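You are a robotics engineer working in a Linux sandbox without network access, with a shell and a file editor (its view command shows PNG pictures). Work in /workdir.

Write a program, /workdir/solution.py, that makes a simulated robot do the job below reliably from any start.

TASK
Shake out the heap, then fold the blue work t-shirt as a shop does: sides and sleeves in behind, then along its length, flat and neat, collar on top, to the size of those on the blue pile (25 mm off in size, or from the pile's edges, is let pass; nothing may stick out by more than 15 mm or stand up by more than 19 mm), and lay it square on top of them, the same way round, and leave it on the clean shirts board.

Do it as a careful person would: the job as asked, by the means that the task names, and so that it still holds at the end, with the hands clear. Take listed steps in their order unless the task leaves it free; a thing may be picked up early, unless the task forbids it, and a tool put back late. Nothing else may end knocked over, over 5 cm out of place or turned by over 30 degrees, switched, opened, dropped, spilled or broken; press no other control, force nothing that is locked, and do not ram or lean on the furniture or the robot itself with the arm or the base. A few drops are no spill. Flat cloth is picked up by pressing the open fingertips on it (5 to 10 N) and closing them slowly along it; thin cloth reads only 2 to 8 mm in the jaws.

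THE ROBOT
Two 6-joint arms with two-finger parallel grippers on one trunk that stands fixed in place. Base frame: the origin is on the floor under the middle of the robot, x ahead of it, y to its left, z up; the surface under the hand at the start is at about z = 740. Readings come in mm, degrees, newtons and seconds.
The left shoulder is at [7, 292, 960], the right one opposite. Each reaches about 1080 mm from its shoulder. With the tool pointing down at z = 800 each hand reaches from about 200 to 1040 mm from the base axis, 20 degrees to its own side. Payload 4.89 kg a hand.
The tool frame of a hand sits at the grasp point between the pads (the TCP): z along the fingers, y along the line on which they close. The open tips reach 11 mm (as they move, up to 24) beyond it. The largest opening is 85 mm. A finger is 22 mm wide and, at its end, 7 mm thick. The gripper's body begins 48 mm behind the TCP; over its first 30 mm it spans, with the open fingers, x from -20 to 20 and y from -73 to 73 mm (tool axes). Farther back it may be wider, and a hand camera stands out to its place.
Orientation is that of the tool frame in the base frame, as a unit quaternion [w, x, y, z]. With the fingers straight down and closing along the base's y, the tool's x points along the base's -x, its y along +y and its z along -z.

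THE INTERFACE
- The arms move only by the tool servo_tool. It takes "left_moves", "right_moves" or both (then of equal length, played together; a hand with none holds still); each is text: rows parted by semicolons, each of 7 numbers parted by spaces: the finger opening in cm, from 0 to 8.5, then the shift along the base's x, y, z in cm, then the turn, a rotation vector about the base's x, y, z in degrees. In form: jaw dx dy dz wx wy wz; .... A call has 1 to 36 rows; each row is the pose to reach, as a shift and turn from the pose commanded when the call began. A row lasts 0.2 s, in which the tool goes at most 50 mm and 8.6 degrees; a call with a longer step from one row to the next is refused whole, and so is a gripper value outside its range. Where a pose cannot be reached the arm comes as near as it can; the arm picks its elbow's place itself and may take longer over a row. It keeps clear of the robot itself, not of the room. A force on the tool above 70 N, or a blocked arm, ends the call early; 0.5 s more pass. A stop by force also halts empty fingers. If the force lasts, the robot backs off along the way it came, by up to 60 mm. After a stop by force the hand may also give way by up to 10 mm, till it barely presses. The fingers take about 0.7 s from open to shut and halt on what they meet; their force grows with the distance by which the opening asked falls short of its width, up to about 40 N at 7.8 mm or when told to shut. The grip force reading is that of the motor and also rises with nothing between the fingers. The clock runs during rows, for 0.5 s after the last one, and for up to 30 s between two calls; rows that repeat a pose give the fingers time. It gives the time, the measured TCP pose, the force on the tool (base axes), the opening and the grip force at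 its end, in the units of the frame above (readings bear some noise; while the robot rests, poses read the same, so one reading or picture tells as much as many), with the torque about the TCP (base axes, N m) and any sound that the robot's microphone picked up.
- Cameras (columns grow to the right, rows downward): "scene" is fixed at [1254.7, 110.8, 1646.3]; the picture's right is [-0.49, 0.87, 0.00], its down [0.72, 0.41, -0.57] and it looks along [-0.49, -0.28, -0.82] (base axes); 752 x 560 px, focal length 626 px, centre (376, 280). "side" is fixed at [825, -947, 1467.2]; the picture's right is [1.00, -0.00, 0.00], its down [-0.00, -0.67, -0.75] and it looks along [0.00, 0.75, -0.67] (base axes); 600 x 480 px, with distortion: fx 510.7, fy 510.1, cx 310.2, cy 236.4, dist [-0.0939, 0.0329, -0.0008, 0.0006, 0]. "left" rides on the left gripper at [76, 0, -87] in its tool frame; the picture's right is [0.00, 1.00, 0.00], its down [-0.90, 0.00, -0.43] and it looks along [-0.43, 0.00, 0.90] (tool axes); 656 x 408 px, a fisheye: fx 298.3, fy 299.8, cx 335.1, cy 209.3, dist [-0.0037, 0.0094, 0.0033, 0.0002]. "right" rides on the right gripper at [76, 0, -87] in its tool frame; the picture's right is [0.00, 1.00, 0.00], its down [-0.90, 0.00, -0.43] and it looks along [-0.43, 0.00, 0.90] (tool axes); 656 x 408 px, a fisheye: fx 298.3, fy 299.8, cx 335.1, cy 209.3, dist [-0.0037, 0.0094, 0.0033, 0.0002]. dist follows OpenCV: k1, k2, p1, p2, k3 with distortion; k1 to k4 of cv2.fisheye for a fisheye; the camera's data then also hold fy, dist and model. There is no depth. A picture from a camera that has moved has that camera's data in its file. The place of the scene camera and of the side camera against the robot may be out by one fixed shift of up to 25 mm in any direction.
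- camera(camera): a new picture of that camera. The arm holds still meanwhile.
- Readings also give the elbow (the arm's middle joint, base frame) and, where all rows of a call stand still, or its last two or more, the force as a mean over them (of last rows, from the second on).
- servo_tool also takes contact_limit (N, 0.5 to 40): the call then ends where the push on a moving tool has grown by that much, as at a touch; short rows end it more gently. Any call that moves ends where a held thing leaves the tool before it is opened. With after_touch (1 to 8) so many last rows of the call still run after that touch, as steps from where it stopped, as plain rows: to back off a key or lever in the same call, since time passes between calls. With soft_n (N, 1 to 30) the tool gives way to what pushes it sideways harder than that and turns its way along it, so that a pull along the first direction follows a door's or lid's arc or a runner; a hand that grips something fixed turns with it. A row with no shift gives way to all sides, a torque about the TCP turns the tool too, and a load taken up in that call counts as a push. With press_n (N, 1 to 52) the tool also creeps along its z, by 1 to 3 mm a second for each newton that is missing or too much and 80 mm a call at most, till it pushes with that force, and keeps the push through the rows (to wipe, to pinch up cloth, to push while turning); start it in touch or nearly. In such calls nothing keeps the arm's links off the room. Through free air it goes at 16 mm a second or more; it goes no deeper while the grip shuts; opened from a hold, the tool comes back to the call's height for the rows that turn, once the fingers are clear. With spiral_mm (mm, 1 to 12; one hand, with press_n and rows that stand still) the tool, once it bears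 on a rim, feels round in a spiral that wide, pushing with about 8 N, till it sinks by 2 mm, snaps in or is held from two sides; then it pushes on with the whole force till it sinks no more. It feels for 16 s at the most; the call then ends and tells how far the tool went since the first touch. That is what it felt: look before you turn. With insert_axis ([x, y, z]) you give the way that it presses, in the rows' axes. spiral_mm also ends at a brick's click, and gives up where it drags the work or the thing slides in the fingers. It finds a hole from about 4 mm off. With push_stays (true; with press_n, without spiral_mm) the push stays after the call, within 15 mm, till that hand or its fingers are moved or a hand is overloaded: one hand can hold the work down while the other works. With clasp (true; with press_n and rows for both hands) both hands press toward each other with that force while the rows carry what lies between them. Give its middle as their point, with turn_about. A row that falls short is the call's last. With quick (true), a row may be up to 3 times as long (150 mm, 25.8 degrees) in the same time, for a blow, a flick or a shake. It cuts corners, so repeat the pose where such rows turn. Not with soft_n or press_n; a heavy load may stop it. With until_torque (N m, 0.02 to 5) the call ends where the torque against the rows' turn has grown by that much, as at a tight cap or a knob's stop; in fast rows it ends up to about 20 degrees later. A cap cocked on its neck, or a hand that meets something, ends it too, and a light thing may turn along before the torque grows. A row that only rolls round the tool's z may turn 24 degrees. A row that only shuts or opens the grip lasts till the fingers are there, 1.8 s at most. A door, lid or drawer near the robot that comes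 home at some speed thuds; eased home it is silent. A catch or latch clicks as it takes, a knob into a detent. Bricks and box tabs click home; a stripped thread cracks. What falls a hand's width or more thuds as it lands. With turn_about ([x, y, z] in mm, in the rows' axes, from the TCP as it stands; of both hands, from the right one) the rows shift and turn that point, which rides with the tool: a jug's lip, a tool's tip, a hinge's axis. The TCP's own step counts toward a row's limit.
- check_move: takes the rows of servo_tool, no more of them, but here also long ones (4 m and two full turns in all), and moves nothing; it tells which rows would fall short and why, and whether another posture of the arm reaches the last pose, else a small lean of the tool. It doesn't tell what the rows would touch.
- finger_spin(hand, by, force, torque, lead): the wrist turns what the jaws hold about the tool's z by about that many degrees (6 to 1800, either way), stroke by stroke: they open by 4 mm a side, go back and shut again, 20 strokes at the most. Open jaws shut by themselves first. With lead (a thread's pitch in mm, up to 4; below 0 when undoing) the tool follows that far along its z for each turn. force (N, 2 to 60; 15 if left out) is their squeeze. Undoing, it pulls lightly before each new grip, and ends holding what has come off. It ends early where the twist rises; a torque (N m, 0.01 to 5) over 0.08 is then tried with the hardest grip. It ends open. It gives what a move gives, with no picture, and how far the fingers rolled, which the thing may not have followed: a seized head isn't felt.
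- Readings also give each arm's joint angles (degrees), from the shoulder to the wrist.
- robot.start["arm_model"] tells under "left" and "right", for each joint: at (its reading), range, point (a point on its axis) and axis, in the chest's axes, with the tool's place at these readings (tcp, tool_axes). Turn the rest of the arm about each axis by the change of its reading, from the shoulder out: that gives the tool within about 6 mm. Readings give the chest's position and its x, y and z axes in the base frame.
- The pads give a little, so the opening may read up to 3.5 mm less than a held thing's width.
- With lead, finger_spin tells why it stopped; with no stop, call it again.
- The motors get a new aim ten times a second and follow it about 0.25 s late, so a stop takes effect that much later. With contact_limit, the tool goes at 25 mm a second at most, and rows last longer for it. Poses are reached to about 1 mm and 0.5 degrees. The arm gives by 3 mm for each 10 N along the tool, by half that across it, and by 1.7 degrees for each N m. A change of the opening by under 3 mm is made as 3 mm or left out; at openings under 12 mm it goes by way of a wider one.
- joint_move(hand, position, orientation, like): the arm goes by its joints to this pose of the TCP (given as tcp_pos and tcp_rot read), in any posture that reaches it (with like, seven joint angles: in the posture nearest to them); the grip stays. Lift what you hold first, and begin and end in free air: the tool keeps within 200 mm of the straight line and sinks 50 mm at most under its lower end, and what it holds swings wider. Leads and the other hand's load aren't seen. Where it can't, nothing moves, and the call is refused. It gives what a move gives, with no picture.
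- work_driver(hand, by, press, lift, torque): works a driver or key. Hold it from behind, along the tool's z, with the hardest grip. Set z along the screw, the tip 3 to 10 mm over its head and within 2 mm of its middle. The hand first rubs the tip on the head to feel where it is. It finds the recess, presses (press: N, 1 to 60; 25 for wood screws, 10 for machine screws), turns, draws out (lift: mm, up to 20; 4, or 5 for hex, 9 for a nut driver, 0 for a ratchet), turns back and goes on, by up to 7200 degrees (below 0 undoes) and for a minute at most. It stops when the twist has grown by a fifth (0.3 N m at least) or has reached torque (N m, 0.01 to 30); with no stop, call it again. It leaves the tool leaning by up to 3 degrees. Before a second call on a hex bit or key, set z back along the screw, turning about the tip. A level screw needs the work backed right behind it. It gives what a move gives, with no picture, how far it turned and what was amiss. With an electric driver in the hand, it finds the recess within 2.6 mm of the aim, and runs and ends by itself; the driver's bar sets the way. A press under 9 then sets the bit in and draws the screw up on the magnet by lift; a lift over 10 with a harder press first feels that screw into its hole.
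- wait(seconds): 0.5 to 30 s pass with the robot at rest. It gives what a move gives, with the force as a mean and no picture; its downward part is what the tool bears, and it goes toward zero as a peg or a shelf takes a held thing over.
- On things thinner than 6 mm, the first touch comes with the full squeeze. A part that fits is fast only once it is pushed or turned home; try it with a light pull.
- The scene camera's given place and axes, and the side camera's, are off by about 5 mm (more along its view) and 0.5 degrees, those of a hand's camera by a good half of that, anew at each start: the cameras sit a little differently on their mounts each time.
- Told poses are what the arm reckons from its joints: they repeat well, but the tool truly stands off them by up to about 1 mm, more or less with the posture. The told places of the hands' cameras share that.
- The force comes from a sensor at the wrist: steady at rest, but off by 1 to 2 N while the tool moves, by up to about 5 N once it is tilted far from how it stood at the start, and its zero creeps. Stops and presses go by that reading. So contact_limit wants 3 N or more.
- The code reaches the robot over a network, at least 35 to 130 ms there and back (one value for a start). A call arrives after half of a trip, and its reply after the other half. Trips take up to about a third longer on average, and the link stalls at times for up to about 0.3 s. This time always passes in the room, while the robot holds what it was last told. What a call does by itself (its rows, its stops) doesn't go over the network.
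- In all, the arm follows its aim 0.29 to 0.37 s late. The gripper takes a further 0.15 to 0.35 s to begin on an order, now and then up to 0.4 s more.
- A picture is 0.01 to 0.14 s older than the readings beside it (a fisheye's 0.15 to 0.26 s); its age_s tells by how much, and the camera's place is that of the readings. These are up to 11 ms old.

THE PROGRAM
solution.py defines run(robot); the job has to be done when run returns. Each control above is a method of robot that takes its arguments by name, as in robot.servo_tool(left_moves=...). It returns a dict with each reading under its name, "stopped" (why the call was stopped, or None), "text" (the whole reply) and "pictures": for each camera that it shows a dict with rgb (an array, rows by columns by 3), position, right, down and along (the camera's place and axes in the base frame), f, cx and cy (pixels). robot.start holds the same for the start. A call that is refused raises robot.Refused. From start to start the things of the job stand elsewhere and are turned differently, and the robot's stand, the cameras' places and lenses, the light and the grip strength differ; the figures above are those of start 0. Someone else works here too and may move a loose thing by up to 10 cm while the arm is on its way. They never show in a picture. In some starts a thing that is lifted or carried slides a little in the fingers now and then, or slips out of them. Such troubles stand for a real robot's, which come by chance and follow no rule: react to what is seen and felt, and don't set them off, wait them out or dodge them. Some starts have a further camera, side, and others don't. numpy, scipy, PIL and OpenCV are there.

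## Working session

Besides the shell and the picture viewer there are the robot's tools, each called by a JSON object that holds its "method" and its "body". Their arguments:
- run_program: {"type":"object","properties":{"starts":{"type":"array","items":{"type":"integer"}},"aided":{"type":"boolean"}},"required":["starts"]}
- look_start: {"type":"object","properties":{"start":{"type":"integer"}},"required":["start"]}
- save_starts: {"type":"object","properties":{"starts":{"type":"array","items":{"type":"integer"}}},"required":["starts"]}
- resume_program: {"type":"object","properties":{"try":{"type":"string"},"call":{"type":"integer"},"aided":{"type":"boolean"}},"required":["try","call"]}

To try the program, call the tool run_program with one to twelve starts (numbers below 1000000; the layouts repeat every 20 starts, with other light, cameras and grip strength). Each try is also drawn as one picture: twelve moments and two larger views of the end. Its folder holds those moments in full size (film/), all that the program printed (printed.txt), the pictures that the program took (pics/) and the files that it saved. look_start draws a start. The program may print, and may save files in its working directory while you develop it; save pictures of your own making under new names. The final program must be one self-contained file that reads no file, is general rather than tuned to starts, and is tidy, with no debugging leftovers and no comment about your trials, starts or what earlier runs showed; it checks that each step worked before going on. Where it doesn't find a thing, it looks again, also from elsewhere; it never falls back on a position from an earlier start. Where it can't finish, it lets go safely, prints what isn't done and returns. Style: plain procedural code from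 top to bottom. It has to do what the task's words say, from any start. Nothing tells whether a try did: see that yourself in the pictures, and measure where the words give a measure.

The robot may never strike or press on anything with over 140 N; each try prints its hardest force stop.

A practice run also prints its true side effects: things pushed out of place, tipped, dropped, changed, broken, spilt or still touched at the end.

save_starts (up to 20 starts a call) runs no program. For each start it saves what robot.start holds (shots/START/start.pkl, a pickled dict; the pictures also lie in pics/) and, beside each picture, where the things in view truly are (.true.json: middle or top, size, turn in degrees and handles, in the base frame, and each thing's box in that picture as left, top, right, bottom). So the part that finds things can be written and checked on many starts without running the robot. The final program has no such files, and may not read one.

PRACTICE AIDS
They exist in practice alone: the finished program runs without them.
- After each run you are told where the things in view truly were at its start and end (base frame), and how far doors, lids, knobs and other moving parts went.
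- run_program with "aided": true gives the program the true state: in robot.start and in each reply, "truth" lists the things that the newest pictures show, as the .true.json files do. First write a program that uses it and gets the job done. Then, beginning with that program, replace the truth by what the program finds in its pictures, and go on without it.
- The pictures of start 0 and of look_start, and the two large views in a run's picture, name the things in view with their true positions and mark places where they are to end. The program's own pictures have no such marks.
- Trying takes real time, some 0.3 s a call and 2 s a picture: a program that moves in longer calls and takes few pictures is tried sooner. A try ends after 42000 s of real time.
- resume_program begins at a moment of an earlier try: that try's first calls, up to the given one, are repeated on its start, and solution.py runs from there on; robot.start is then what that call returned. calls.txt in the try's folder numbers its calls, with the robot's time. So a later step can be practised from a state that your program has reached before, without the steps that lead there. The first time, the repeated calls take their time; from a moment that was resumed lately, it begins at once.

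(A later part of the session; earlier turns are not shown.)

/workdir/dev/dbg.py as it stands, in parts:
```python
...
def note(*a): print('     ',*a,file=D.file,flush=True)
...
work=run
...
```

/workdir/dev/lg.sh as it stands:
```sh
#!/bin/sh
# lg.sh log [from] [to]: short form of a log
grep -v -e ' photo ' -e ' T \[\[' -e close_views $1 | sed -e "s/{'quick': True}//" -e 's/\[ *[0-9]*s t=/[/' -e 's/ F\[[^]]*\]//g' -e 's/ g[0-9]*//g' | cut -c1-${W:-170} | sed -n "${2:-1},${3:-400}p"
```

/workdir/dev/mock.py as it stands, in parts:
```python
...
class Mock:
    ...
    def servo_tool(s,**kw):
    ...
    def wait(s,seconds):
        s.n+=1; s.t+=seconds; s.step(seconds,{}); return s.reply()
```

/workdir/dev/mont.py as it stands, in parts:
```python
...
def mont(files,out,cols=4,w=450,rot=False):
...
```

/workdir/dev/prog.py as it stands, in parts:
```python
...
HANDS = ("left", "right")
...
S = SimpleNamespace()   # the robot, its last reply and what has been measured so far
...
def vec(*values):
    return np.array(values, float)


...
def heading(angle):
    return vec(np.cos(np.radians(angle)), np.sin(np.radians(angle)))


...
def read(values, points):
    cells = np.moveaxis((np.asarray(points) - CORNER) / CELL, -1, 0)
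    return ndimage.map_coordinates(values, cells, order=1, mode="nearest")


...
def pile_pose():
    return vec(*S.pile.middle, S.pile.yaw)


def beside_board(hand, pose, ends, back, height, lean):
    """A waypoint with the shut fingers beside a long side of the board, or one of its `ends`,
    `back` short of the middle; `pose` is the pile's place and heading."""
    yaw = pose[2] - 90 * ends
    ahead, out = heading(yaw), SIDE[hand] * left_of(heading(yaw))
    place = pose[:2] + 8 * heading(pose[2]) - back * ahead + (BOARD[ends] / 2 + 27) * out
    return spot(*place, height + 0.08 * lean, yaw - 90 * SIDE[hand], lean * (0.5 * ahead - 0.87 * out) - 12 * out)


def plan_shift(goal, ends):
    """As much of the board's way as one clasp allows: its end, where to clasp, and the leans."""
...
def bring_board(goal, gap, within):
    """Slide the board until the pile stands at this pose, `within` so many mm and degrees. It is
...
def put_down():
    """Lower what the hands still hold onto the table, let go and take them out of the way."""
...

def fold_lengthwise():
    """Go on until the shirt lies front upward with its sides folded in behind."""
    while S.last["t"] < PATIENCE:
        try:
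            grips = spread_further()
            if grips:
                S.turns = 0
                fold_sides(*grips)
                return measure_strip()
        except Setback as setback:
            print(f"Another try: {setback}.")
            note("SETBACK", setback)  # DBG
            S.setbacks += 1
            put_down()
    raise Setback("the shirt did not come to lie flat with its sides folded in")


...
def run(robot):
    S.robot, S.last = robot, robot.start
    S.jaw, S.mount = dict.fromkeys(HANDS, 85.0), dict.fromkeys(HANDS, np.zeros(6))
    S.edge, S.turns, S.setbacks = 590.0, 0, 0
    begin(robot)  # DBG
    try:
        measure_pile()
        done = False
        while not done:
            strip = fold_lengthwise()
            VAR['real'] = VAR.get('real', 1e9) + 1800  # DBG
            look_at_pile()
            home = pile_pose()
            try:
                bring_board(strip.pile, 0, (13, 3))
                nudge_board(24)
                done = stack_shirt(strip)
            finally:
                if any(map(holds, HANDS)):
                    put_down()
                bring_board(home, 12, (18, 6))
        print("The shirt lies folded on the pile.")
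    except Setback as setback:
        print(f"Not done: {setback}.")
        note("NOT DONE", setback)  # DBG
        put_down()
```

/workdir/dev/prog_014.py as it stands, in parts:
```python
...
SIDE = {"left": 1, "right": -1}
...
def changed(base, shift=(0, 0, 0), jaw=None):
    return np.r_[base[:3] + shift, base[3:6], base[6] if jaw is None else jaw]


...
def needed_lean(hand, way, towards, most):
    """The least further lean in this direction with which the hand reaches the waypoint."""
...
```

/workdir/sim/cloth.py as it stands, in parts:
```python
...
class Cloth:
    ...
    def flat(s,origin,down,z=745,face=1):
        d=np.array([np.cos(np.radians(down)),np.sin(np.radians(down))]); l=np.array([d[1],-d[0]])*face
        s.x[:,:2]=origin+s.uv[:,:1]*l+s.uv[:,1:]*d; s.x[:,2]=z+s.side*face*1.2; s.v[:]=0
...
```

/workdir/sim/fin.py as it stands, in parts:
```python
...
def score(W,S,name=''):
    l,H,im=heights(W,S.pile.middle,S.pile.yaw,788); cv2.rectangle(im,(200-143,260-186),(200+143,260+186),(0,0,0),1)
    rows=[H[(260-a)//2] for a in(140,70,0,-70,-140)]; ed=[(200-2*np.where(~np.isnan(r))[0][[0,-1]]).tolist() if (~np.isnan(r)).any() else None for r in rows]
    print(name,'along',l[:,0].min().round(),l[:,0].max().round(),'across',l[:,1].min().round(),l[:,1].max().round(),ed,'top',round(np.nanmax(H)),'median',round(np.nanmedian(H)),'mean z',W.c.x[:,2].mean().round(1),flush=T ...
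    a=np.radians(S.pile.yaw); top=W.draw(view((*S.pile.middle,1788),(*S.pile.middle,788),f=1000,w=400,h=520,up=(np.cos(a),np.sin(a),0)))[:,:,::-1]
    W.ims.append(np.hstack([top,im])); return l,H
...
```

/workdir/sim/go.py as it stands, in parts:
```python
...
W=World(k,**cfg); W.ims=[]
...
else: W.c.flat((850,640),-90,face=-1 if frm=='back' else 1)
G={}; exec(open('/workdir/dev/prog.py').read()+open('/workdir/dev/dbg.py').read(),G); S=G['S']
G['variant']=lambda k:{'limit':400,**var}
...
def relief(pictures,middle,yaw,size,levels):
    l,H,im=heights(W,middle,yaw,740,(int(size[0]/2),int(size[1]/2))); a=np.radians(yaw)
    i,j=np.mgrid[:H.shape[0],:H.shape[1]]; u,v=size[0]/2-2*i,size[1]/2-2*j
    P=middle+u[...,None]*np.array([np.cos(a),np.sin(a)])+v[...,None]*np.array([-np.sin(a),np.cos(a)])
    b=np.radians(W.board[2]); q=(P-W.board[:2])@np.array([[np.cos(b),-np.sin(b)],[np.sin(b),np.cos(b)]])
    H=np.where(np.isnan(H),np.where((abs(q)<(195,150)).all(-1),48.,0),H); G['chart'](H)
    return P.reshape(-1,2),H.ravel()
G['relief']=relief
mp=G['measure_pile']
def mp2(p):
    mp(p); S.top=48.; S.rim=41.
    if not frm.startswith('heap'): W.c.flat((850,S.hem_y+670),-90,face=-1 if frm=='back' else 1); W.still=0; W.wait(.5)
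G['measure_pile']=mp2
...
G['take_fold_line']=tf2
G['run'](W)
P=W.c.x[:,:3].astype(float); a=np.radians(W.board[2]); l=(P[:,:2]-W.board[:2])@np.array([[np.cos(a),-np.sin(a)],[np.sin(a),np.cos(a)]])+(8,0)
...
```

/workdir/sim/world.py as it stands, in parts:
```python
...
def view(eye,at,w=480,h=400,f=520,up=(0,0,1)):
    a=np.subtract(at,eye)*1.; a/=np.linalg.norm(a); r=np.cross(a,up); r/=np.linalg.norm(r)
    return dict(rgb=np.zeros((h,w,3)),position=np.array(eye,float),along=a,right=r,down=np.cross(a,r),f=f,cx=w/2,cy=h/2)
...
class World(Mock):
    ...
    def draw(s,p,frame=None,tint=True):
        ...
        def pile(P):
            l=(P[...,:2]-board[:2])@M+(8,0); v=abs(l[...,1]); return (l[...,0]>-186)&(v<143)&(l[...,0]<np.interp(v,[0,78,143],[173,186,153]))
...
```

```bash
cd /workdir; python3 - <<'E'
import re
s=open('sim/go.py').read()
s=s.replace("def mp2(p):\n    mp(p);","G['mount_error']=lambda *a:np.zeros(6)\nG['clasp']=lambda w:True\ndef mp2():\n    mp();")
s=s.replace("    if not frm.startswith('heap'): W.c.flat((850,S.hem_y+670),-90,face=-1 if frm=='back' else 1); W.still=0; W.wait(.5)","    S.outline=41.,np.zeros(3)\n    if not frm.startswith('heap'): W.c.flat((850,S.hem_y+670),-90,face=-1 if frm=='back' else 1); W.still=0; W.wait(.5)")
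open('sim/go.py','w').write(s)
p=open('dev/prog.py').read()
p=p.replace('''        note("NOT DONE", setback)  # DBG
        put_down()
''','''        note("NOT DONE", setback)  # DBG
        clear_away()
''')
p=p.replace('''def fold_lengthwise():''','''def clear_away():
    """Put down what is held; if the arms cannot do that, the hands at least open."""
    try:
        put_down()
    except Setback:
        S.last = S.robot.servo_tool(left_moves="8.5 0 0 1 0 0 0", right_moves="8.5 0 0 1 0 0 0")
        S.jaw = dict.fromkeys(HANDS, 85.0)


def fold_lengthwise():''')
p=p.replace('''            S.setbacks += 1
            put_down()
''','''            S.setbacks += 1
            clear_away()
''')
open('dev/prog.py','w').write(p)
E
cat dev/mock.py | head -80; (TAG=p timeout 550 python3 -u sim/go.py 0 a flat "dict(limit=400)" 2>&1 | tail -20)
```

```text
"""kinematic stand-in: checks rows for step size, reach, table and arm-arm clearance"""
import numpy as np, pickle, copy
from scipy.spatial.transform import Rotation as Rot
SIDE={'left':1,'right':-1}
def skeleton(h,P,R,w):
    B=np.array([60,SIDE[h]*420,960.]); z=R[:,2]; W=P-242*z-B; r=max(np.hypot(*W[:2]),135)
    az=np.arctan2(W[1],W[0])+SIDE[h]*np.arcsin(134/r); e=np.array([np.cos(az),np.sin(az),0]); n=np.array([-e[1],e[0],0])
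    a=np.cross(z,n); bend=np.degrees(np.arcsin(min(1,np.linalg.norm(a)))); a/=np.linalg.norm(a); w2=W-100*a
    u,v=w2@e,w2[2]; d=np.hypot(u,v); roll=np.degrees(np.arctan2(R[:,0]@np.cross(a,z),-R[:,0]@a))
    dd=min(d,816.9); al=np.arctan2(v,u)+np.arccos(np.clip((425**2+dd*dd-392**2)/(2*425*dd),-1,1))
    el=425*(np.cos(al)*e+np.sin(al)*np.array([0,0,1.])); o=-SIDE[h]*n
    caps=[(B+138*o,B+el+138*o,60),(B+el+7*o,B+w2-127*o,48),(B+w2-170*o,B+w2,45),(B+w2-45*a,B+W,45),(B+W-45*z,P-100*z,45),(P-87*z,P-87*z+80*R[:,0],22),
          (P-65*z-R[:,1]*45,P-65*z+R[:,1]*45,22)]+[(P-40*z+s*R[:,1]*(w/2+8),P+5*z+s*R[:,1]*(w/2+4),6) for s in(1,-1)]
    return d,roll,bend,90-np.degrees(al),caps
def pts(caps):
    t=np.linspace(0,1,9)[:,None]
    return np.vstack([a+(b-a)*t for a,b,r in caps]),np.repeat([r for a,b,r in caps],9)
class Refused(Exception): pass
class Mock:
    Refused=Refused
    def __init__(s,k):
        s.start=pickle.load(open(f'/workdir/shots/{k}/start.pkl','rb')); s.t=0; s.n=0; s.k=k
        s.p={h:np.array(s.start[h+'_tcp_pos']) for h in SIDE}; s.R={h:np.diag([-1.,1,-1]) for h in SIDE}; s.w={h:85. for h in SIDE}; s.roll={}
        s.start['truth']=s.truth()
    def truth(s): return []
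    def step(s,dt,kw): pass
    def width(s,h): return max(s.w[h],3.)
    def reply(s,stopped=None,pics=None):
        r={'t':round(s.t,2),'stopped':stopped,'text':stopped or 't: 0','pictures':pics or {},'truth':s.truth()}
        for h in SIDE:
            x,y,z,w=Rot.from_matrix(s.R[h]).as_quat()
            r.update({h+'_tcp_pos':list(s.p[h]),h+'_tcp_rot':[w,x,y,z],h+'_wrist_force':[0,0,0],h+'_width':round(s.width(h),1),h+'_finger_force':5.,h+'_ft_torque':[0,0,0]})
        return r
    def servo_tool(s,**kw):
        s.n+=1; rows={h:np.array([r.split() for r in kw[h+'_moves'].split(';')],float) for h in SIDE if h+'_moves' in kw}
        n=len(next(iter(rows.values()))); assert 1<=n<=36 and all(len(r)==n for r in rows.values()); q=3 if kw.get('quick') else 1
        assert not(kw.get('quick') and kw.get('press_n'))
        p0=copy.deepcopy(s.p); R0=copy.deepcopy(s.R); warn={}; stop=None
        for i in range(n):
            s.prev=(copy.deepcopy(s.p),copy.deepcopy(s.R),dict(s.w))
            for h,r in rows.items():
                p=p0[h]+10*r[i,1:4]; R=Rot.from_rotvec(r[i,4:],degrees=True).as_matrix()@R0[h]; assert 0<=r[i,0]<=8.5
                assert np.linalg.norm(p-s.p[h])<=50*q+.01,('step',s.n,i,h); assert np.degrees(Rot.from_matrix(R@s.R[h].T).magnitude())<=8.6*q,('turn',s.n,i,h)
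                s.p[h],s.R[h],s.w[h]=p,R,10*r[i,0]
            P={}
            for h in SIDE:
                d,roll,bend,sh,caps=skeleton(h,s.p[h],s.R[h],s.w[h]); P[h]=pts(caps); c,r=P[h]
                def W(k,v,big):
                    if (h,k) not in warn or (v>warn[h,k][0])==big: warn[h,k]=(round(float(v)),i)
                if d>812: W('reach',d,True)
                if d<230: W('close',d,False)
                if abs(roll)>172 or abs(roll-s.roll.get(h,roll))>90: W('roll',abs(roll),True)
                s.roll[h]=roll
                if bend<15: W('singular',bend,False)
                gap=np.hypot(np.maximum(585-c[:,0],0),np.maximum(c[:,2]-740,0))-r
                if gap[:-18].min()<8: W('table%d'%(gap[:-18].argmin()//9),gap[:-18].min(),False)
                g=(np.hypot(np.maximum(c[:,0]-170,0),np.maximum(abs(c[:,2]-770)-30,0))-r)[9:]
                if g.min()<20: W('beam',g.min(),False)
            D=np.linalg.norm(P['left'][0][:,None]-P['right'][0][None],axis=2)-P['left'][1][:,None]-P['right'][1][None]
            if D.min()<30: W('arms%d-%d'%tuple(v//9 for v in np.unravel_index(D.argmin(),D.shape)),D.min(),False)
            s.t+=.2; stop=s.step(.2,kw)
            if stop: break
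        s.prev=(copy.deepcopy(s.p),copy.deepcopy(s.R),dict(s.w)); s.t+=.5; s.step(.5,{})
        if warn: print('WARN call',s.n,'of',n,'rows',warn,{h:np.round(s.p[h]).tolist() for h in rows})
        return s.reply(stop)
    def camera(s,camera):
        s.n+=1; return s.reply(pics={camera:s.start['pictures'][camera]})
    def wait(s,seconds):
        s.n+=1; s.t+=seconds; s.step(seconds,{}); return s.reply()
Another try: the sides do not lie flat behind.
clasp gaps [18.4, 13.6]
clasp gaps [17.3, 14.7]
clasp gaps [20.1, 11.9]
WARN call 105 of 13 rows {('right', 'arms1-4'): (19, 9)} {'left': [878.0, 335.0, 768.0], 'right': [641.0, 363.0, 769.0]}
WARN call 108 of 29 rows {('right', 'arms1-4'): (29, 0)} {'left': [774.0, -339.0, 833.0], 'right': [559.0, -323.0, 837.0]}
Another try: the shirt does not lie on the pile with its front up.
clasp gaps [32.5, 23.5]
Not done: the board is out of reach.
t 233 board [ 795. -233.   60.] along 282.0 537.0 across 118.0 331.0 top 845.0 real 243
```

```bash
cd /workdir; sh dev/lg.sh /tmp/w/p_start0/log.txt | tail -90
```

```text
 55 [81.1] spread_further>lay_down>move  l:[1010,513,30,-90,9,1] w3.0 r:[1052,-90,30,90,32,11] w3.0
 56 [82.4] fold_lengthwise>spread_further>let_go  l:[1003,512,74,-90,9,1] w40.0 r:[1028,-98,67,90,32,11] w40.0
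 57 [84.9] spread_further>see_shirt>move  l:[605,450,440,0,20,0] w85.0 r:[605,20,440,0,20,0] w85.0
      collar [844. 577. -90.] error 0.68
      area 302012.5 front True turns 2
      hem corner [ 615. -105.] [ 616. -105.] hem 0 side 92 from collar 719 flaw 4
      span 611
 60 [87.2] p2>pinch>move  l:[691,520,3,-90,0,0] w36.0 r:[722,-87,1,90,0,0] w54.0
 61 [89.5] p2>pinch>work_jaws {'press_n': 7} l:[691,520,3,-90,0,0] w13.0 r:[722,-87,1,90,0,0] w13.0
 62 [91.4] take_fold_line>p2>pinch  l:[691,520,6,-90,0,0] w3.0 r:[722,-87,4,90,0,0] w3.0
 63 [92.9] tf2>take_fold_line>move  l:[691,520,6,-90,0,0] w3.0 r:[722,-87,74,90,0,0] w3.0
      under 0.0 [0. 0. 0. 0.]
 65 [97.2] fold_lengthwise>fold_sides>move  l:[740,698,538,-98,10,4] w3.0 r:[609,90,521,82,7,7] w3.0
 66 [103.1] fold_lengthwise>fold_sides>move  l:[674,707,16,-98,45,-6] w3.0 r:[611,90,16,82,45,-6] w3.0
 67 [104.4] fold_lengthwise>fold_sides>let_go  l:[642,712,48,-98,45,-6] w24.0 r:[580,94,48,82,45,-6] w24.0
 68 [106.5] measure_strip>see_shirt>move  l:[605,585,440,0,20,0] w85.0 r:[605,195,440,0,20,0] w85.0
      strip near [147, 139, 145, 143, 143, 144, 141, 145, 141, 139, 142, 140, 141, 141, 139, 140, 140, 138, 138, 139, 135, 138, 133, 138, 137, 135, 138, 136, 136, 135, 13
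      strip heights [ 1.34814453  4.92456055 18.89712524]
 79 [115.4] look_at_pile>over_pile>move  l:[605,400,440,0,20,0] w85.0 r:[900,-423,410,90,11,0] w85.0
      pile 41 [ 940.5 -377.7] 14.0 391 290 None
      shift [ 941. -378.   14.] [ 815. -257.   53.] 0 109 {'left': 9.34375, 'right': 0.0}
 81 [118.5] bring_board>shift_board>move  l:[800,-230,73,-76,9,-18] w0.0 r:[886,-574,72,104,-3,12] w0.0
 82 [119.4] bring_board>shift_board {'contact_limit': 8} l:[800,-230,3,-76,9,-18] w0.0 r:[886,-574,3,104,-3,12] w0.0
 83 [122.9] bring_board>shift_board {'turn_about': [53.74788399071872, 201.02936424436677, 0.0]} l:[628,-243,3,-37,19,-8] w0.0 r:[885,-436,3,143,-10,7] w0.0
 84 [124.6] bring_board>shift_board>move  l:[610,-230,173,-37,19,-8] w0.0 r:[903,-449,173,143,-8,7] w0.0
 85 [127.5] look_at_pile>over_pile>move  l:[605,400,440,0,20,0] w85.0 r:[795,-302,410,90,0,0] w85.0
      pile 41 [ 816.1 -257.7] 53.1 392 292 None
      shift [ 816. -258.   53.] [ 796. -239.   59.] 0 70 {'left': 0.0, 'right': 0.0}
 87 [130.4] bring_board>shift_board>move  l:[637,-201,72,-37,10,-7] w0.0 r:[921,-413,72,143,-9,7] w0.0
 88 [131.3] bring_board>shift_board {'contact_limit': 8} l:[637,-201,3,-37,10,-7] w0.0 r:[921,-413,3,143,-9,7] w0.0
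 89 [133.4] bring_board>shift_board {'turn_about': [-108.26330862014902, 158.54607147839175, 0.0]} l:[628,-210,3,-31,10,-6] w0.0 r:[904,-376,3,149,-10,6] w0.0
 90 [135.1] bring_board>shift_board>move  l:[609,-198,173,-31,10,-6] w0.0 r:[923,-387,173,149,-4,6] w0.0
 91 [137.8] look_at_pile>over_pile>move  l:[605,400,440,0,20,0] w85.0 r:[776,-284,410,90,0,0] w85.0
      pile 41 [ 796.3 -239.3] 58.9 393 293 None
      shift [ 796. -239.   59.] [ 689. -174.   83.] 1 49 {'left': 12.578125, 'right': 0.0}
 93 [140.5] bring_board>shift_board>move  l:[873,-17,73,-121,-6,-23] w0.0 r:[644,-397,72,59,6,10] w0.0
 94 [141.4] bring_board>shift_board {'contact_limit': 8} l:[873,-17,4,-121,-6,-23] w0.0 r:[644,-397,3,59,6,10] w0.0
 95 [143.9] bring_board>shift_board {'turn_about': [154.92661735619197, 162.31434242698566, 0.0]} l:[668,40,4,-97,3,-24] w0.0 r:[615,-368,3,83,2,12] w0.0
 96 [145.6] bring_board>shift_board>move  l:[671,62,174,-97,3,-24] w0.0 r:[612,-390,173,83,2,12] w0.0
 97 [147.7] look_at_pile>over_pile>move  l:[605,400,440,0,20,0] w85.0 r:[669,-219,410,90,0,0] w85.0
      pile 41 [ 690.1 -174.6] 82.6 392 293 None
 99 [149.6] nb2>nudge_board>move  l:[605,400,440,0,20,0] w85.0 r:[662,-387,63,83,2,12] w0.0
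100 [151.5] nb2>nudge_board>move  l:[605,400,440,0,20,0] w85.0 r:[668,-347,3,83,2,12] w0.0
101 [153.2] nb2>nudge_board>move  l:[605,400,440,0,20,0] w85.0 r:[666,-359,173,83,2,12] w0.0
102 [154.9] look_at_pile>over_pile>move  l:[605,400,440,0,20,0] w85.0 r:[670,-220,410,90,0,0] w85.0
      pile 41 [ 693.2 -150.1] 82.6 392 293 None
104 [158.0] fold_onto_pile>pinch>move  l:[875,336,4,-7,-8,1] w36.0 r:[650,365,7,12,22,4] w36.0
105 [159.7] fold_onto_pile>pinch>work_jaws {'press_n': 7} l:[874,336,4,-7,-8,1] w13.0 r:[650,365,7,12,22,4] w13.0
106 [161.6] stack_shirt>fold_onto_pile>pinch  l:[874,336,8,-7,-8,1] w3.0 r:[650,365,10,12,22,4] w3.0
107 [167.9] stack_shirt>fold_onto_pile>move  l:[784,-350,74,-8,26,-27] w3.0 r:[560,-317,74,11,2,14] w3.0
108 [169.2] stack_shirt>fold_onto_pile>let_go  l:[765,-330,110,-8,26,-27] w30.0 r:[558,-328,118,11,2,14] w30.0
109 [172.9] stack_shirt>fold_onto_pile>move  l:[605,400,440,0,20,0] w85.0 r:[558,-328,208,11,2,14] w30.0
      stack heights [ 0.         51.96972656 71.70808105 87.95255127 92.48583984] rim 41.0
      pat [-124. -113.] 24 0
118 [179.8] check_stack>pat>move  l:[605,400,440,0,20,0] w85.0 r:[789,-288,102,83,0,0] w24.0
119 [180.7] stack_shirt>check_stack>pat {'contact_limit': 7} l:[605,400,440,0,20,0] w85.0 r:[789,-288,52,83,0,0] w24.0
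120 [181.6] check_stack>pat>move  l:[605,400,440,0,20,0] w85.0 r:[789,-288,122,83,0,0] w24.0
      stack heights [ 0.         51.96972656 71.70808105 87.95255127 92.48583984] rim 41.0
      pat [-124. -113.] 24 0
129 [188.3] check_stack>pat>move  l:[605,400,440,0,20,0] w85.0 r:[789,-288,102,83,0,0] w24.0
130 [189.2] stack_shirt>check_stack>pat {'contact_limit': 7} l:[605,400,440,0,20,0] w85.0 r:[789,-288,52,83,0,0] w24.0
131 [190.1] check_stack>pat>move  l:[605,400,440,0,20,0] w85.0 r:[789,-288,122,83,0,0] w24.0
      stack heights [ 0.         51.96972656 71.70808105 87.95255127 92.48583984] rim 41.0
      pat [-124. -113.] 24 0
140 [196.8] check_stack>pat>move  l:[605,400,440,0,20,0] w85.0 r:[789,-288,102,83,0,0] w24.0
141 [197.7] stack_shirt>check_stack>pat {'contact_limit': 7} l:[605,400,440,0,20,0] w85.0 r:[789,-288,52,83,0,0] w24.0
142 [198.6] check_stack>pat>move  l:[605,400,440,0,20,0] w85.0 r:[789,-288,122,83,0,0] w24.0
      stack heights [ 0.         51.96972656 71.70808105 87.95255127 92.48583984] rim 41.0
151 [205.5] note_outline>over_pile>move  l:[605,400,440,0,20,0] w85.0 r:[673,-195,410,90,0,0] w85.0
      pile 42 [ 680.7 -151.9] 82.3 396 320 [ 682.2206 -202.7464]
      own [[-190.0, 198.0], [-149.0, 163.0]] rim [-197. -148.] [184. 171.] outline [-3.4 12.2 -0.3]
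      SETBACK the shirt does not lie on the pile with its front up
153 [207.8] stack_shirt>pinch>move  l:[605,400,440,0,20,0] w85.0 r:[685,-210,71,-7,0,0] w36.0
154 [209.5] stack_shirt>pinch>work_jaws {'press_n': 7} l:[605,400,440,0,20,0] w85.0 r:[685,-210,71,-7,0,0] w13.0
155 [211.4] stack_shirt>pinch  l:[605,400,440,0,20,0] w85.0 r:[685,-210,74,-7,0,0] w3.0
156 [212.5] stack_shirt>put_down>move  l:[605,560,440,0,20,0] w85.0 r:[685,-210,74,-7,0,0] w3.0
157 [217.6] stack_shirt>put_down>move  l:[605,560,440,0,20,0] w85.0 r:[805,230,120,45,15,13] w3.0
158 [218.9] stack_shirt>put_down>let_go  l:[605,560,440,0,20,0] w85.0 r:[787,215,186,45,15,13] w85.0
159 [221.4] stack_shirt>put_down>move  l:[605,560,440,0,20,0] w85.0 r:[605,-240,440,0,20,0] w85.0
160 [223.3] note_outline>over_pile>move  l:[605,400,440,0,20,0] w85.0 r:[673,-195,410,90,0,0] w85.0
      pile 41 [ 693.6 -150.4] 82.7 392 294 None
      shift [ 693. -150.   83.] [ 793. -236.   60.] 1 53 {'left': 4.8515625, 'right': 0.0}
162 [225.4] bring_board>shift_board>move  l:[672,97,72,-97,0,-16] w0.0 r:[611,-367,72,83,2,12] w0.0
163 [226.3] bring_board>shift_board {'contact_limit': 8} l:[672,97,3,-97,0,-16] w0.0 r:[611,-367,3,83,2,12] w0.0
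164 [228.8] bring_board>shift_board {'turn_about': [82.36084980885903, 222.24973215252467, 0.0]} l:[852,-28,3,-120,-6,-15] w0.0 r:[646,-385,3,60,6,10] w0.0
165 [230.5] bring_board>shift_board>move  l:[869,1,173,-120,-3,-17] w0.0 r:[629,-414,173,60,6,10] w0.0
166 [233.0] look_at_pile>over_pile>move  l:[605,400,440,0,20,0] w85.0 r:[773,-281,410,90,0,0] w85.0
      pile 41 [ 792.1 -236.1] 60.0 392 293 None
      NOT DONE the board is out of reach
      end 22:46:43 cpu 243.0
```

View /workdir/v/p.png

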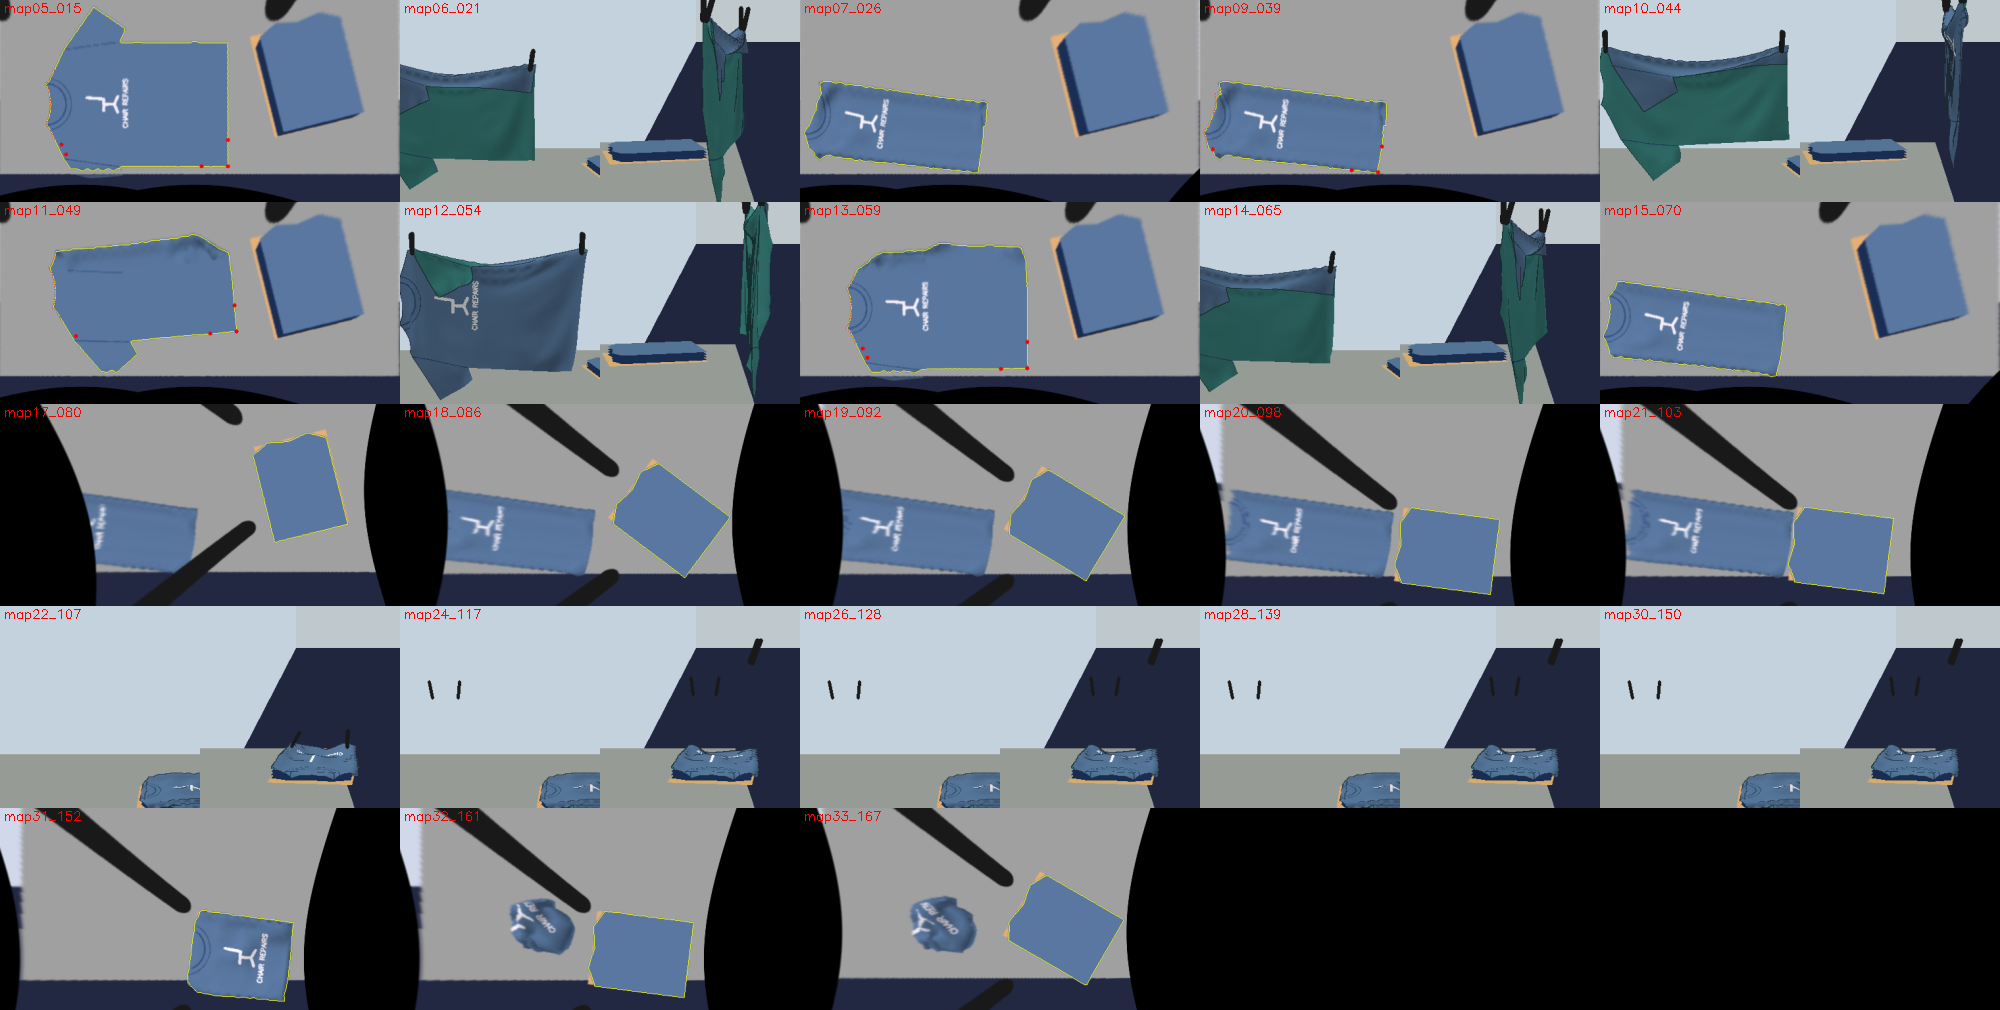

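```bash
cd /workdir; cat > /tmp/ps.py <<'E'
import numpy as np
G={}; exec(open('/workdir/dev/prog.py').read(),G); globals().update(G)
for edge in (585,590,597):
  S.edge=edge
  for now,goal,ends in [((792.1,-236.1,60),(940.5,-377.7,14),0),((edge+208,-236,60),(940.5,-377.7,14),0),((edge+208,-236,63.9),(940.5,-377.7,14),0),((edge+198,-226,63.9),(940.5,-377.7,14),0),((edge+208,-236,60),(860,-440,-16),0),((edge+208,-236,60),(945,-440,-16),0)]:
    S.pile=SimpleNamespace(middle=vec(*now[:2]),yaw=now[2])
    try: print(edge,now,goal,plan_shift(vec(*goal),ends))
    except Setback as e:
        print(edge,now,goal,e)
        poses=np.linspace(vec(*now),vec(*now)+.25*(vec(*goal)-vec(*now)),5)
        print([round((beside_board(hand, pose, ends, 0, 0, 0)[0] - S.edge - 28) / heading(pose[2] - 90 * ends)[0]) for pose in poses for hand in HANDS])
E
python3 /tmp/ps.py; diff <(sed -n '/^def plan_shift/,/^def clasp/p' dev/prog.py) <(sed -n '/^def plan_shift/,/^def shift_board/p' dev/prog_014.py); grep -n "def return_board" -A25 dev/prog_014.py
```

```text
585 (792.1, -236.1, 60) (940.5, -377.7, 14) the board is out of reach
[60, 673, 81, 629, 100, 592, 118, 561, 134, 534]
585 (793, -236, 60) (940.5, -377.7, 14) the board is out of reach
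[61, 675, 83, 630, 102, 594, 119, 562, 135, 535]
585 (793, -236, 63.9) (940.5, -377.7, 14) the board is out of reach
[56, 778, 79, 712, 99, 659, 117, 615, 134, 578]
585 (783, -226, 63.9) (940.5, -377.7, 14) the board is out of reach
[33, 756, 60, 693, 83, 642, 103, 601, 122, 566]
585 (793, -236, 60) (860, -440, -16) the board is out of reach
[61, 675, 76, 586, 89, 519, 102, 466, 115, 423]
585 (793, -236, 60) (945, -440, -16) the board is out of reach
[61, 675, 85, 596, 106, 536, 125, 488, 143, 451]
590 (792.1, -236.1, 60) (940.5, -377.7, 14) the board is out of reach
[50, 663, 72, 620, 92, 584, 110, 553, 127, 527]
590 (798, -236, 60) (940.5, -377.7, 14) the board is out of reach
[61, 675, 82, 630, 101, 592, 118, 561, 133, 533]
590 (798, -236, 63.9) (940.5, -377.7, 14) the board is out of reach
[56, 778, 79, 711, 98, 657, 116, 613, 132, 576]
590 (788, -226, 63.9) (940.5, -377.7, 14) the board is out of reach
[33, 756, 59, 692, 82, 641, 102, 599, 120, 564]
590 (798, -236, 60) (860, -440, -16) the board is out of reach
[61, 675, 75, 586, 88, 518, 101, 464, 113, 421]
590 (798, -236, 60) (945, -440, -16) the board is out of reach
[61, 675, 85, 595, 105, 535, 124, 487, 141, 449]
597 (792.1, -236.1, 60) (940.5, -377.7, 14) the board is out of reach
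[36, 649, 59, 607, 80, 572, 99, 542, 116, 516]
597 (805, -236, 60) (940.5, -377.7, 14) the board is out of reach
[61, 675, 81, 629, 99, 591, 116, 559, 131, 531]
597 (805, -236, 63.9) (940.5, -377.7, 14) the board is out of reach
[56, 778, 78, 711, 97, 656, 114, 611, 129, 573]
597 (795, -226, 63.9) (940.5, -377.7, 14) the board is out of reach
[33, 756, 58, 691, 80, 639, 100, 597, 117, 561]
597 (805, -236, 60) (860, -440, -16) the board is out of reach
[61, 675, 75, 585, 87, 517, 99, 462, 111, 419]
597 (805, -236, 60) (945, -440, -16) the board is out of reach
[61, 675, 84, 594, 104, 533, 122, 485, 139, 447]
18c18
< def clasp(width):
---
> def shift_board(goal, ends, gap):
890:def return_board(home):
891-    for _ in range(2):
892-        bring_board(home, True)
893-        look_at_pile()
894-        if np.linalg.norm(S.pile.middle - home[:2]) < 32 and abs(S.pile.yaw - home[2]) < 15:
895-            return
896-    raise Setback("the board is not back in its place")
897-
898-
899-# ---------------------------------------------------------------- folding
900-
901-def take_fold_line(shoulder, hem):
902-    """Pinch the near fold line at both ends. At the hem front and back are loose: if the back
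903-    stays on the table, it is pinched again from a wider opening. Returns that opening."""
904-    grips = {"left": shoulder}
905-    for opening in VAR.get("hem", (54, 68, 82)):
906-        pinch(**grips, right=(*hem, opening))
907-        low, grips = here("right"), {}
908-        move(rest=2, right=[changed(low, 40 * Z)]); lies_under("right", *hem)  # DBG
909-        move(rest=3, right=[changed(low, 70 * Z)])
910-        peek("scene", "side")  # DBG
911-        if not lies_under("right", *hem) or opening > 80:
912-            return opening
913-        move(right=[changed(low, 5 * Z)])
914-        let_go("right")
915-
```

```bash
cd /workdir; sed -n '/^def beside_board/,/^def nudge_board/p' dev/prog_014.py; cat >> /tmp/ps.py <<'E'
S.edge=590
for now,goal in [((798,-236,60),(940.5,-377.7,14))]:
    poses=np.linspace(vec(*now),vec(*goal),9); ends=0
    for back in (60,100,150):
      for hand in HANDS:
        print(back,hand,[needed_lean(hand, changed(beside_board(hand, pose, ends, back, 40, 0), -16 * SIDE[hand] * Y), heading(pose[2] - 90 * ends - 60 * SIDE[hand]), 40) for pose in poses])
E
python3 /tmp/ps.py | tail -6
```

```text
def beside_board(hand, pose, ends, back, height, lean):
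    """A waypoint with the shut fingers beside a long side of the board, or one of its `ends`,
    `back` short of the middle; `pose` is the pile's place and heading."""
    yaw = pose[2] - 90 * ends
    ahead, out = heading(yaw), SIDE[hand] * left_of(heading(yaw))
    place = pose[:2] + 8 * heading(pose[2]) - back * ahead + (BOARD[ends] / 2 + 27) * out
    return spot(*place, height + 0.08 * lean, yaw - 90 * SIDE[hand], lean * (0.5 * ahead - 0.87 * out) - 8 * out)


def plan_shift(goal, ends):
    """As much of the board's way as one clasp allows: its end, where to clasp, and the leans."""
    now = pile_pose()
    for most in (23, 30):
        for share in (1, 0.85, 0.7, 0.55, 0.4, 0.25):
            poses = np.linspace(now, now + share * (goal - now), 5)
            room = [(beside_board(hand, pose, ends, 0, 0, 0)[0] - S.edge - 28) / heading(pose[2] - 90 * ends)[0]
                    for pose in poses for hand in HANDS]
            back = min(BOARD[1 - ends] / 2 - 45, *room)
            leans = [[needed_lean(hand, changed(beside_board(hand, pose, ends, back, 40, 0), -16 * SIDE[hand] * Y),
                                  heading(pose[2] - 90 * ends - 60 * SIDE[hand]), most)
                      for pose in poses] for hand in HANDS]
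            if back > -100 and None not in leans[0] + leans[1]:
                return poses[-1], back, dict(zip(HANDS, map(max, leans)))
    raise Setback("the board is out of reach")


def shift_board(goal, ends, gap):
    """Clasp the board between both hands and slide it towards this pose, pile and all. The fingers
    come down with this further gap; returns whether they got past the shirts."""
    goal, back, lean = plan_shift(goal, ends)
    now = pile_pose()
    note("shift", now.round(), goal.round(), ends, round(back), lean)  # DBG

    def beside(hand, height):
        out = SIDE[hand] * left_of(heading(now[2] - 90 * ends))
        return changed(beside_board(hand, now, ends, back, height, lean[hand]), np.r_[gap * out, 0])

    move(70, **{hand: [beside(hand, height) for height in (170, S.top + 12)] for hand in HANDS})
    send({hand: [(0, *(beside(hand, 2.7) - here(hand))[:3] * share, 0, 0, 0) for share in (0.5, 1)]
          for hand in HANDS}, contact_limit=8)
    clear = max(here(hand)[2] for hand in HANDS) < 8.5
    if clear:
        send({hand: [(0,) * 7] * (10 + gap // 3) for hand in HANDS}, press_n=13, clasp=True)
        way = np.r_[(goal - now)[:2], 0, 0, 0, (goal - now)[2]]
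        count = int(np.clip(np.hypot(np.linalg.norm(way[:2]) / 16, way[5] / 3.5), 8, 30))
        shares = (1 - np.cos(np.linspace(0, np.pi, count + 1)[1:])) / 2
        pivot = np.r_[now[:2] - measured("right")[0][:2], 0]
        send({hand: [(0, *share * way) for share in shares] for hand in HANDS}, turn_about=pivot.tolist())
        S.pile.middle, S.pile.yaw = goal[:2], goal[2]
    out = np.r_[left_of(heading(S.pile.yaw - 90 * ends)), 0]
    move(**{hand: [changed(here(hand), (off + gap) * SIDE[hand] * out + up * Z)
                   for off, up in ((8, 1), (10, 25), (22, 170))] for hand in HANDS})
    return clear


def nudge_board(distance):
60 left [0.0, 0.0, 0.0, 0.0, 0.0, 0.0, 0.9375, 8.28125, 17.1875]
60 right [None, None, None, None, None, None, None, 0.0, 0.0]
100 left [0.0, 0.0, 0.0, 0.0, 0.0, 0.0, 0.0, 3.4375, 10.625]
100 right [0.0, 0.0, 0.0, 0.0, 0.0, 0.0, 0.0, 0.0, 0.0]
150 left [0.0, 0.0, 0.0, 0.0, 0.0, 0.0, 0.0, 0.0, 3.59375]
150 right [0.0, 0.0, 0.0, 0.0, 0.0, 0.0, 0.0, 0.0, 0.0]
```

```bash
cd /workdir; python3 - <<'E'
p=open('dev/prog.py').read()
p=p.replace('''def beside_board(hand, pose, ends, back, height, lean):''','''def reaching(hand, yaw):
    """The way in which a hand may lean to reach further beside a board with this heading."""
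    return heading(yaw - 60 * (hand == "left"))


def beside_board(hand, pose, ends, back, height, lean):''')
p=p.replace("lean * (0.5 * ahead - 0.87 * out) - 12 * out)","lean * reaching(hand, yaw) - 12 * out)")
p=p.replace("heading(pose[2] - 90 * ends - 60 * SIDE[hand]), most)","reaching(hand, pose[2] - 90 * ends), most)")
open('dev/prog.py','w').write(p)
E
cat > /tmp/ps.py <<'E'
import numpy as np,itertools
G={}; exec(open('/workdir/dev/prog.py').read(),G); globals().update(G)
rng=np.random.default_rng(0); bad=0; N=[]; L=[]
for trial in range(120):
  S.edge=rng.uniform(583,598)
  home=vec(rng.uniform(845,945),rng.uniform(-450,-330),rng.uniform(-17,17)); work=vec(rng.uniform(675,705),rng.uniform(-200,-150),rng.uniform(76,90))
  S.pile=SimpleNamespace(middle=home[:2],yaw=home[2]); n=[0]
  def sb(goal,ends,gap):
    g,back,lean=plan_shift(goal,ends); n[0]+=1; L.append((back,lean['left'],lean['right'])); g=g+rng.normal(0,(5,5,1.3)); S.pile.middle,S.pile.yaw=g[:2],g[2]; return True
  G['shift_board']=sb; G['look_at_pile']=lambda:0
  try: bring_board(work,0,(13,3)); a=n[0]; S.pile.middle=S.pile.middle+(3,24); bring_board(home,12,(18,6)); N.append((a,n[0]-a))
  except Setback as e: bad+=1; print(S.edge,home.round(),work.round(),pile_pose().round(),e)
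print(bad,np.mean(N,0),np.max(N,0),np.percentile(L,[0,50,90,100],axis=0))
E
python3 /tmp/ps.py
```

```text
0 [2.61666667 2.48333333] [5 4] [[-7.60081504e-02  0.00000000e+00  0.00000000e+00]
 [ 6.14270071e+01  9.97265625e+00  0.00000000e+00]
 [ 1.48648988e+02  1.97656250e+01  4.67187500e+00]
 [ 1.50000000e+02  2.85937500e+01  1.13203125e+01]]
```

```bash
cd /workdir; python3 - <<'E'
s=open('sim/go.py').read()
s=s.replace("""    H=np.where(np.isnan(H),np.where((abs(q)<(195,150)).all(-1),48.,0),H); G['chart'](H)
    return P.reshape(-1,2),H.ravel()""","""    H=np.where(np.isnan(H),np.where((abs(q)<(186,143)).all(-1),48.,np.nan),H); G['chart'](H); ok=~np.isnan(H)
    return P[ok],(H[ok] if np.nanmedian(H)>40 else np.minimum(H[ok],20))""")
s=s.replace("G['run'](W)","""if 'forks' in var:
    fo=G['fold_onto_pile']
    def fo2(strip):
        kids=[]
        for i,v in enumerate(var['forks']):
            if len(kids)==2: os.wait(); kids.pop()
            pid=os.fork()
            if pid==0:
                G['VAR'].update(v); G['peek']=lambda *c:0; W.every=.6; W.film=[]; W.tf=W.t; fo(strip); W.ims=[]; score(W,S,str(v)); cv2.imwrite(f'/tmp/w/fork{i}.png',W.ims[-1])
                side=view((1900,-0,900),(700,0,850),f=900,w=800,h=260); cv2.imwrite(f'/tmp/w/side{i}.png',np.vstack([W.draw(side,f)[:,:,::-1] for f in W.film[11:21:2]])); os._exit(0)
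            kids.append(pid)
        for _ in kids: os.wait()
        mont([f'/tmp/w/fork{i}.png' for i in range(len(var['forks']))],'/workdir/v/forks.png',3,640); mont([f'/tmp/w/side{i}.png' for i in range(len(var['forks']))],'/workdir/v/sides.png',3,640); os._exit(0)
    G['fold_onto_pile']=fo2
G['run'](W)""")
open('sim/go.py','w').write(s)
E
(TAG=p timeout 570 python3 -u sim/go.py 0 a flat "dict(forks=[dict(H=72),dict(H=150),dict(H=200),dict(H=260),dict(end=(18,45,19,20)),dict(end=(18,45,8,20))])" 2>&1 | tail -30)
```

```text
clasp gaps [18.4, 13.6]
clasp gaps [20.3, 11.8]
/workdir/sim/go.py:49: DeprecationWarning: This process (pid=11860) is multi-threaded, use of fork() may lead to deadlocks in the child.
  pid=os.fork()
WARN call 55 of 13 rows {('right', 'arms1-4'): (21, 9)} {'left': [876.0, 336.0, 768.0], 'right': [639.0, 362.0, 769.0]}
WARN call 55 of 13 rows {('right', 'arms1-4'): (21, 9)} {'left': [876.0, 336.0, 768.0], 'right': [639.0, 362.0, 769.0]}
WARN call 58 of 27 rows {('right', 'arms1-4'): (29, 0)} {'left': [777.0, -343.0, 833.0], 'right': [562.0, -328.0, 837.0]}
WARN call 58 of 28 rows {('right', 'arms1-4'): (29, 0)} {'left': [777.0, -343.0, 833.0], 'right': [562.0, -328.0, 837.0]}
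{'H': 72} along -194.0 190.0 across -130.0 174.0 [[162, -112], [172, -114], [166, -122], [164, -126], [158, -126]] top 48 median 11 mean z 796.7
WARN call 55 of 13 rows {('right', 'arms1-4'): (21, 9)} {'left': [876.0, 336.0, 768.0], 'right': [639.0, 362.0, 769.0]}
{'H': 150} along -195.0 192.0 across -134.0 170.0 [[168, -118], [164, -118], [160, -122], [158, -128], [154, -130]] top 48 median 11 mean z 797.2
WARN call 55 of 13 rows {('right', 'arms1-4'): (21, 9)} {'left': [876.0, 336.0, 768.0], 'right': [639.0, 362.0, 769.0]}
WARN call 58 of 29 rows {('right', 'arms1-4'): (29, 0)} {'left': [777.0, -343.0, 833.0], 'right': [562.0, -328.0, 837.0]}
WARN call 58 of 31 rows {('right', 'arms1-4'): (29, 0)} {'left': [777.0, -343.0, 833.0], 'right': [562.0, -328.0, 837.0]}
{'H': 200} along -190.0 190.0 across -134.0 169.0 [[168, -132], [162, -124], [160, -126], [160, -130], [156, -130]] top 49 median 11 mean z 796.8
{'H': 260} along -185.0 192.0 across -169.0 170.0 [[168, -144], [162, -136], [166, -158], [162, -162], [160, -144]] top 52 median 10 mean z 795.3
WARN call 55 of 13 rows {('right', 'arms1-4'): (21, 9)} {'left': [876.0, 336.0, 768.0], 'right': [639.0, 362.0, 769.0]}
WARN call 55 of 13 rows {('right', 'arms1-4'): (21, 9)} {'left': [876.0, 336.0, 768.0], 'right': [639.0, 362.0, 769.0]}
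WARN call 58 of 29 rows {('right', 'arms1-4'): (29, 0)} {'left': [777.0, -343.0, 833.0], 'right': [554.0, -338.0, 824.0]}
WARN call 58 of 29 rows {('right', 'arms1-4'): (29, 0)} {'left': [777.0, -343.0, 833.0], 'right': [554.0, -338.0, 824.0]}
{'end': (18, 45, 8, 20)} along -198.0 189.0 across -132.0 172.0 [[164, -122], [170, -118], [166, -122], [164, -128], [158, -128]] top 49 median 11 mean z 796.3
{'end': (18, 45, 19, 20)} along -195.0 190.0 across -130.0 173.0 [[166, -124], [172, -116], [170, -120], [166, -126], [160, -126]] top 51 median 11 mean z 796.0
```

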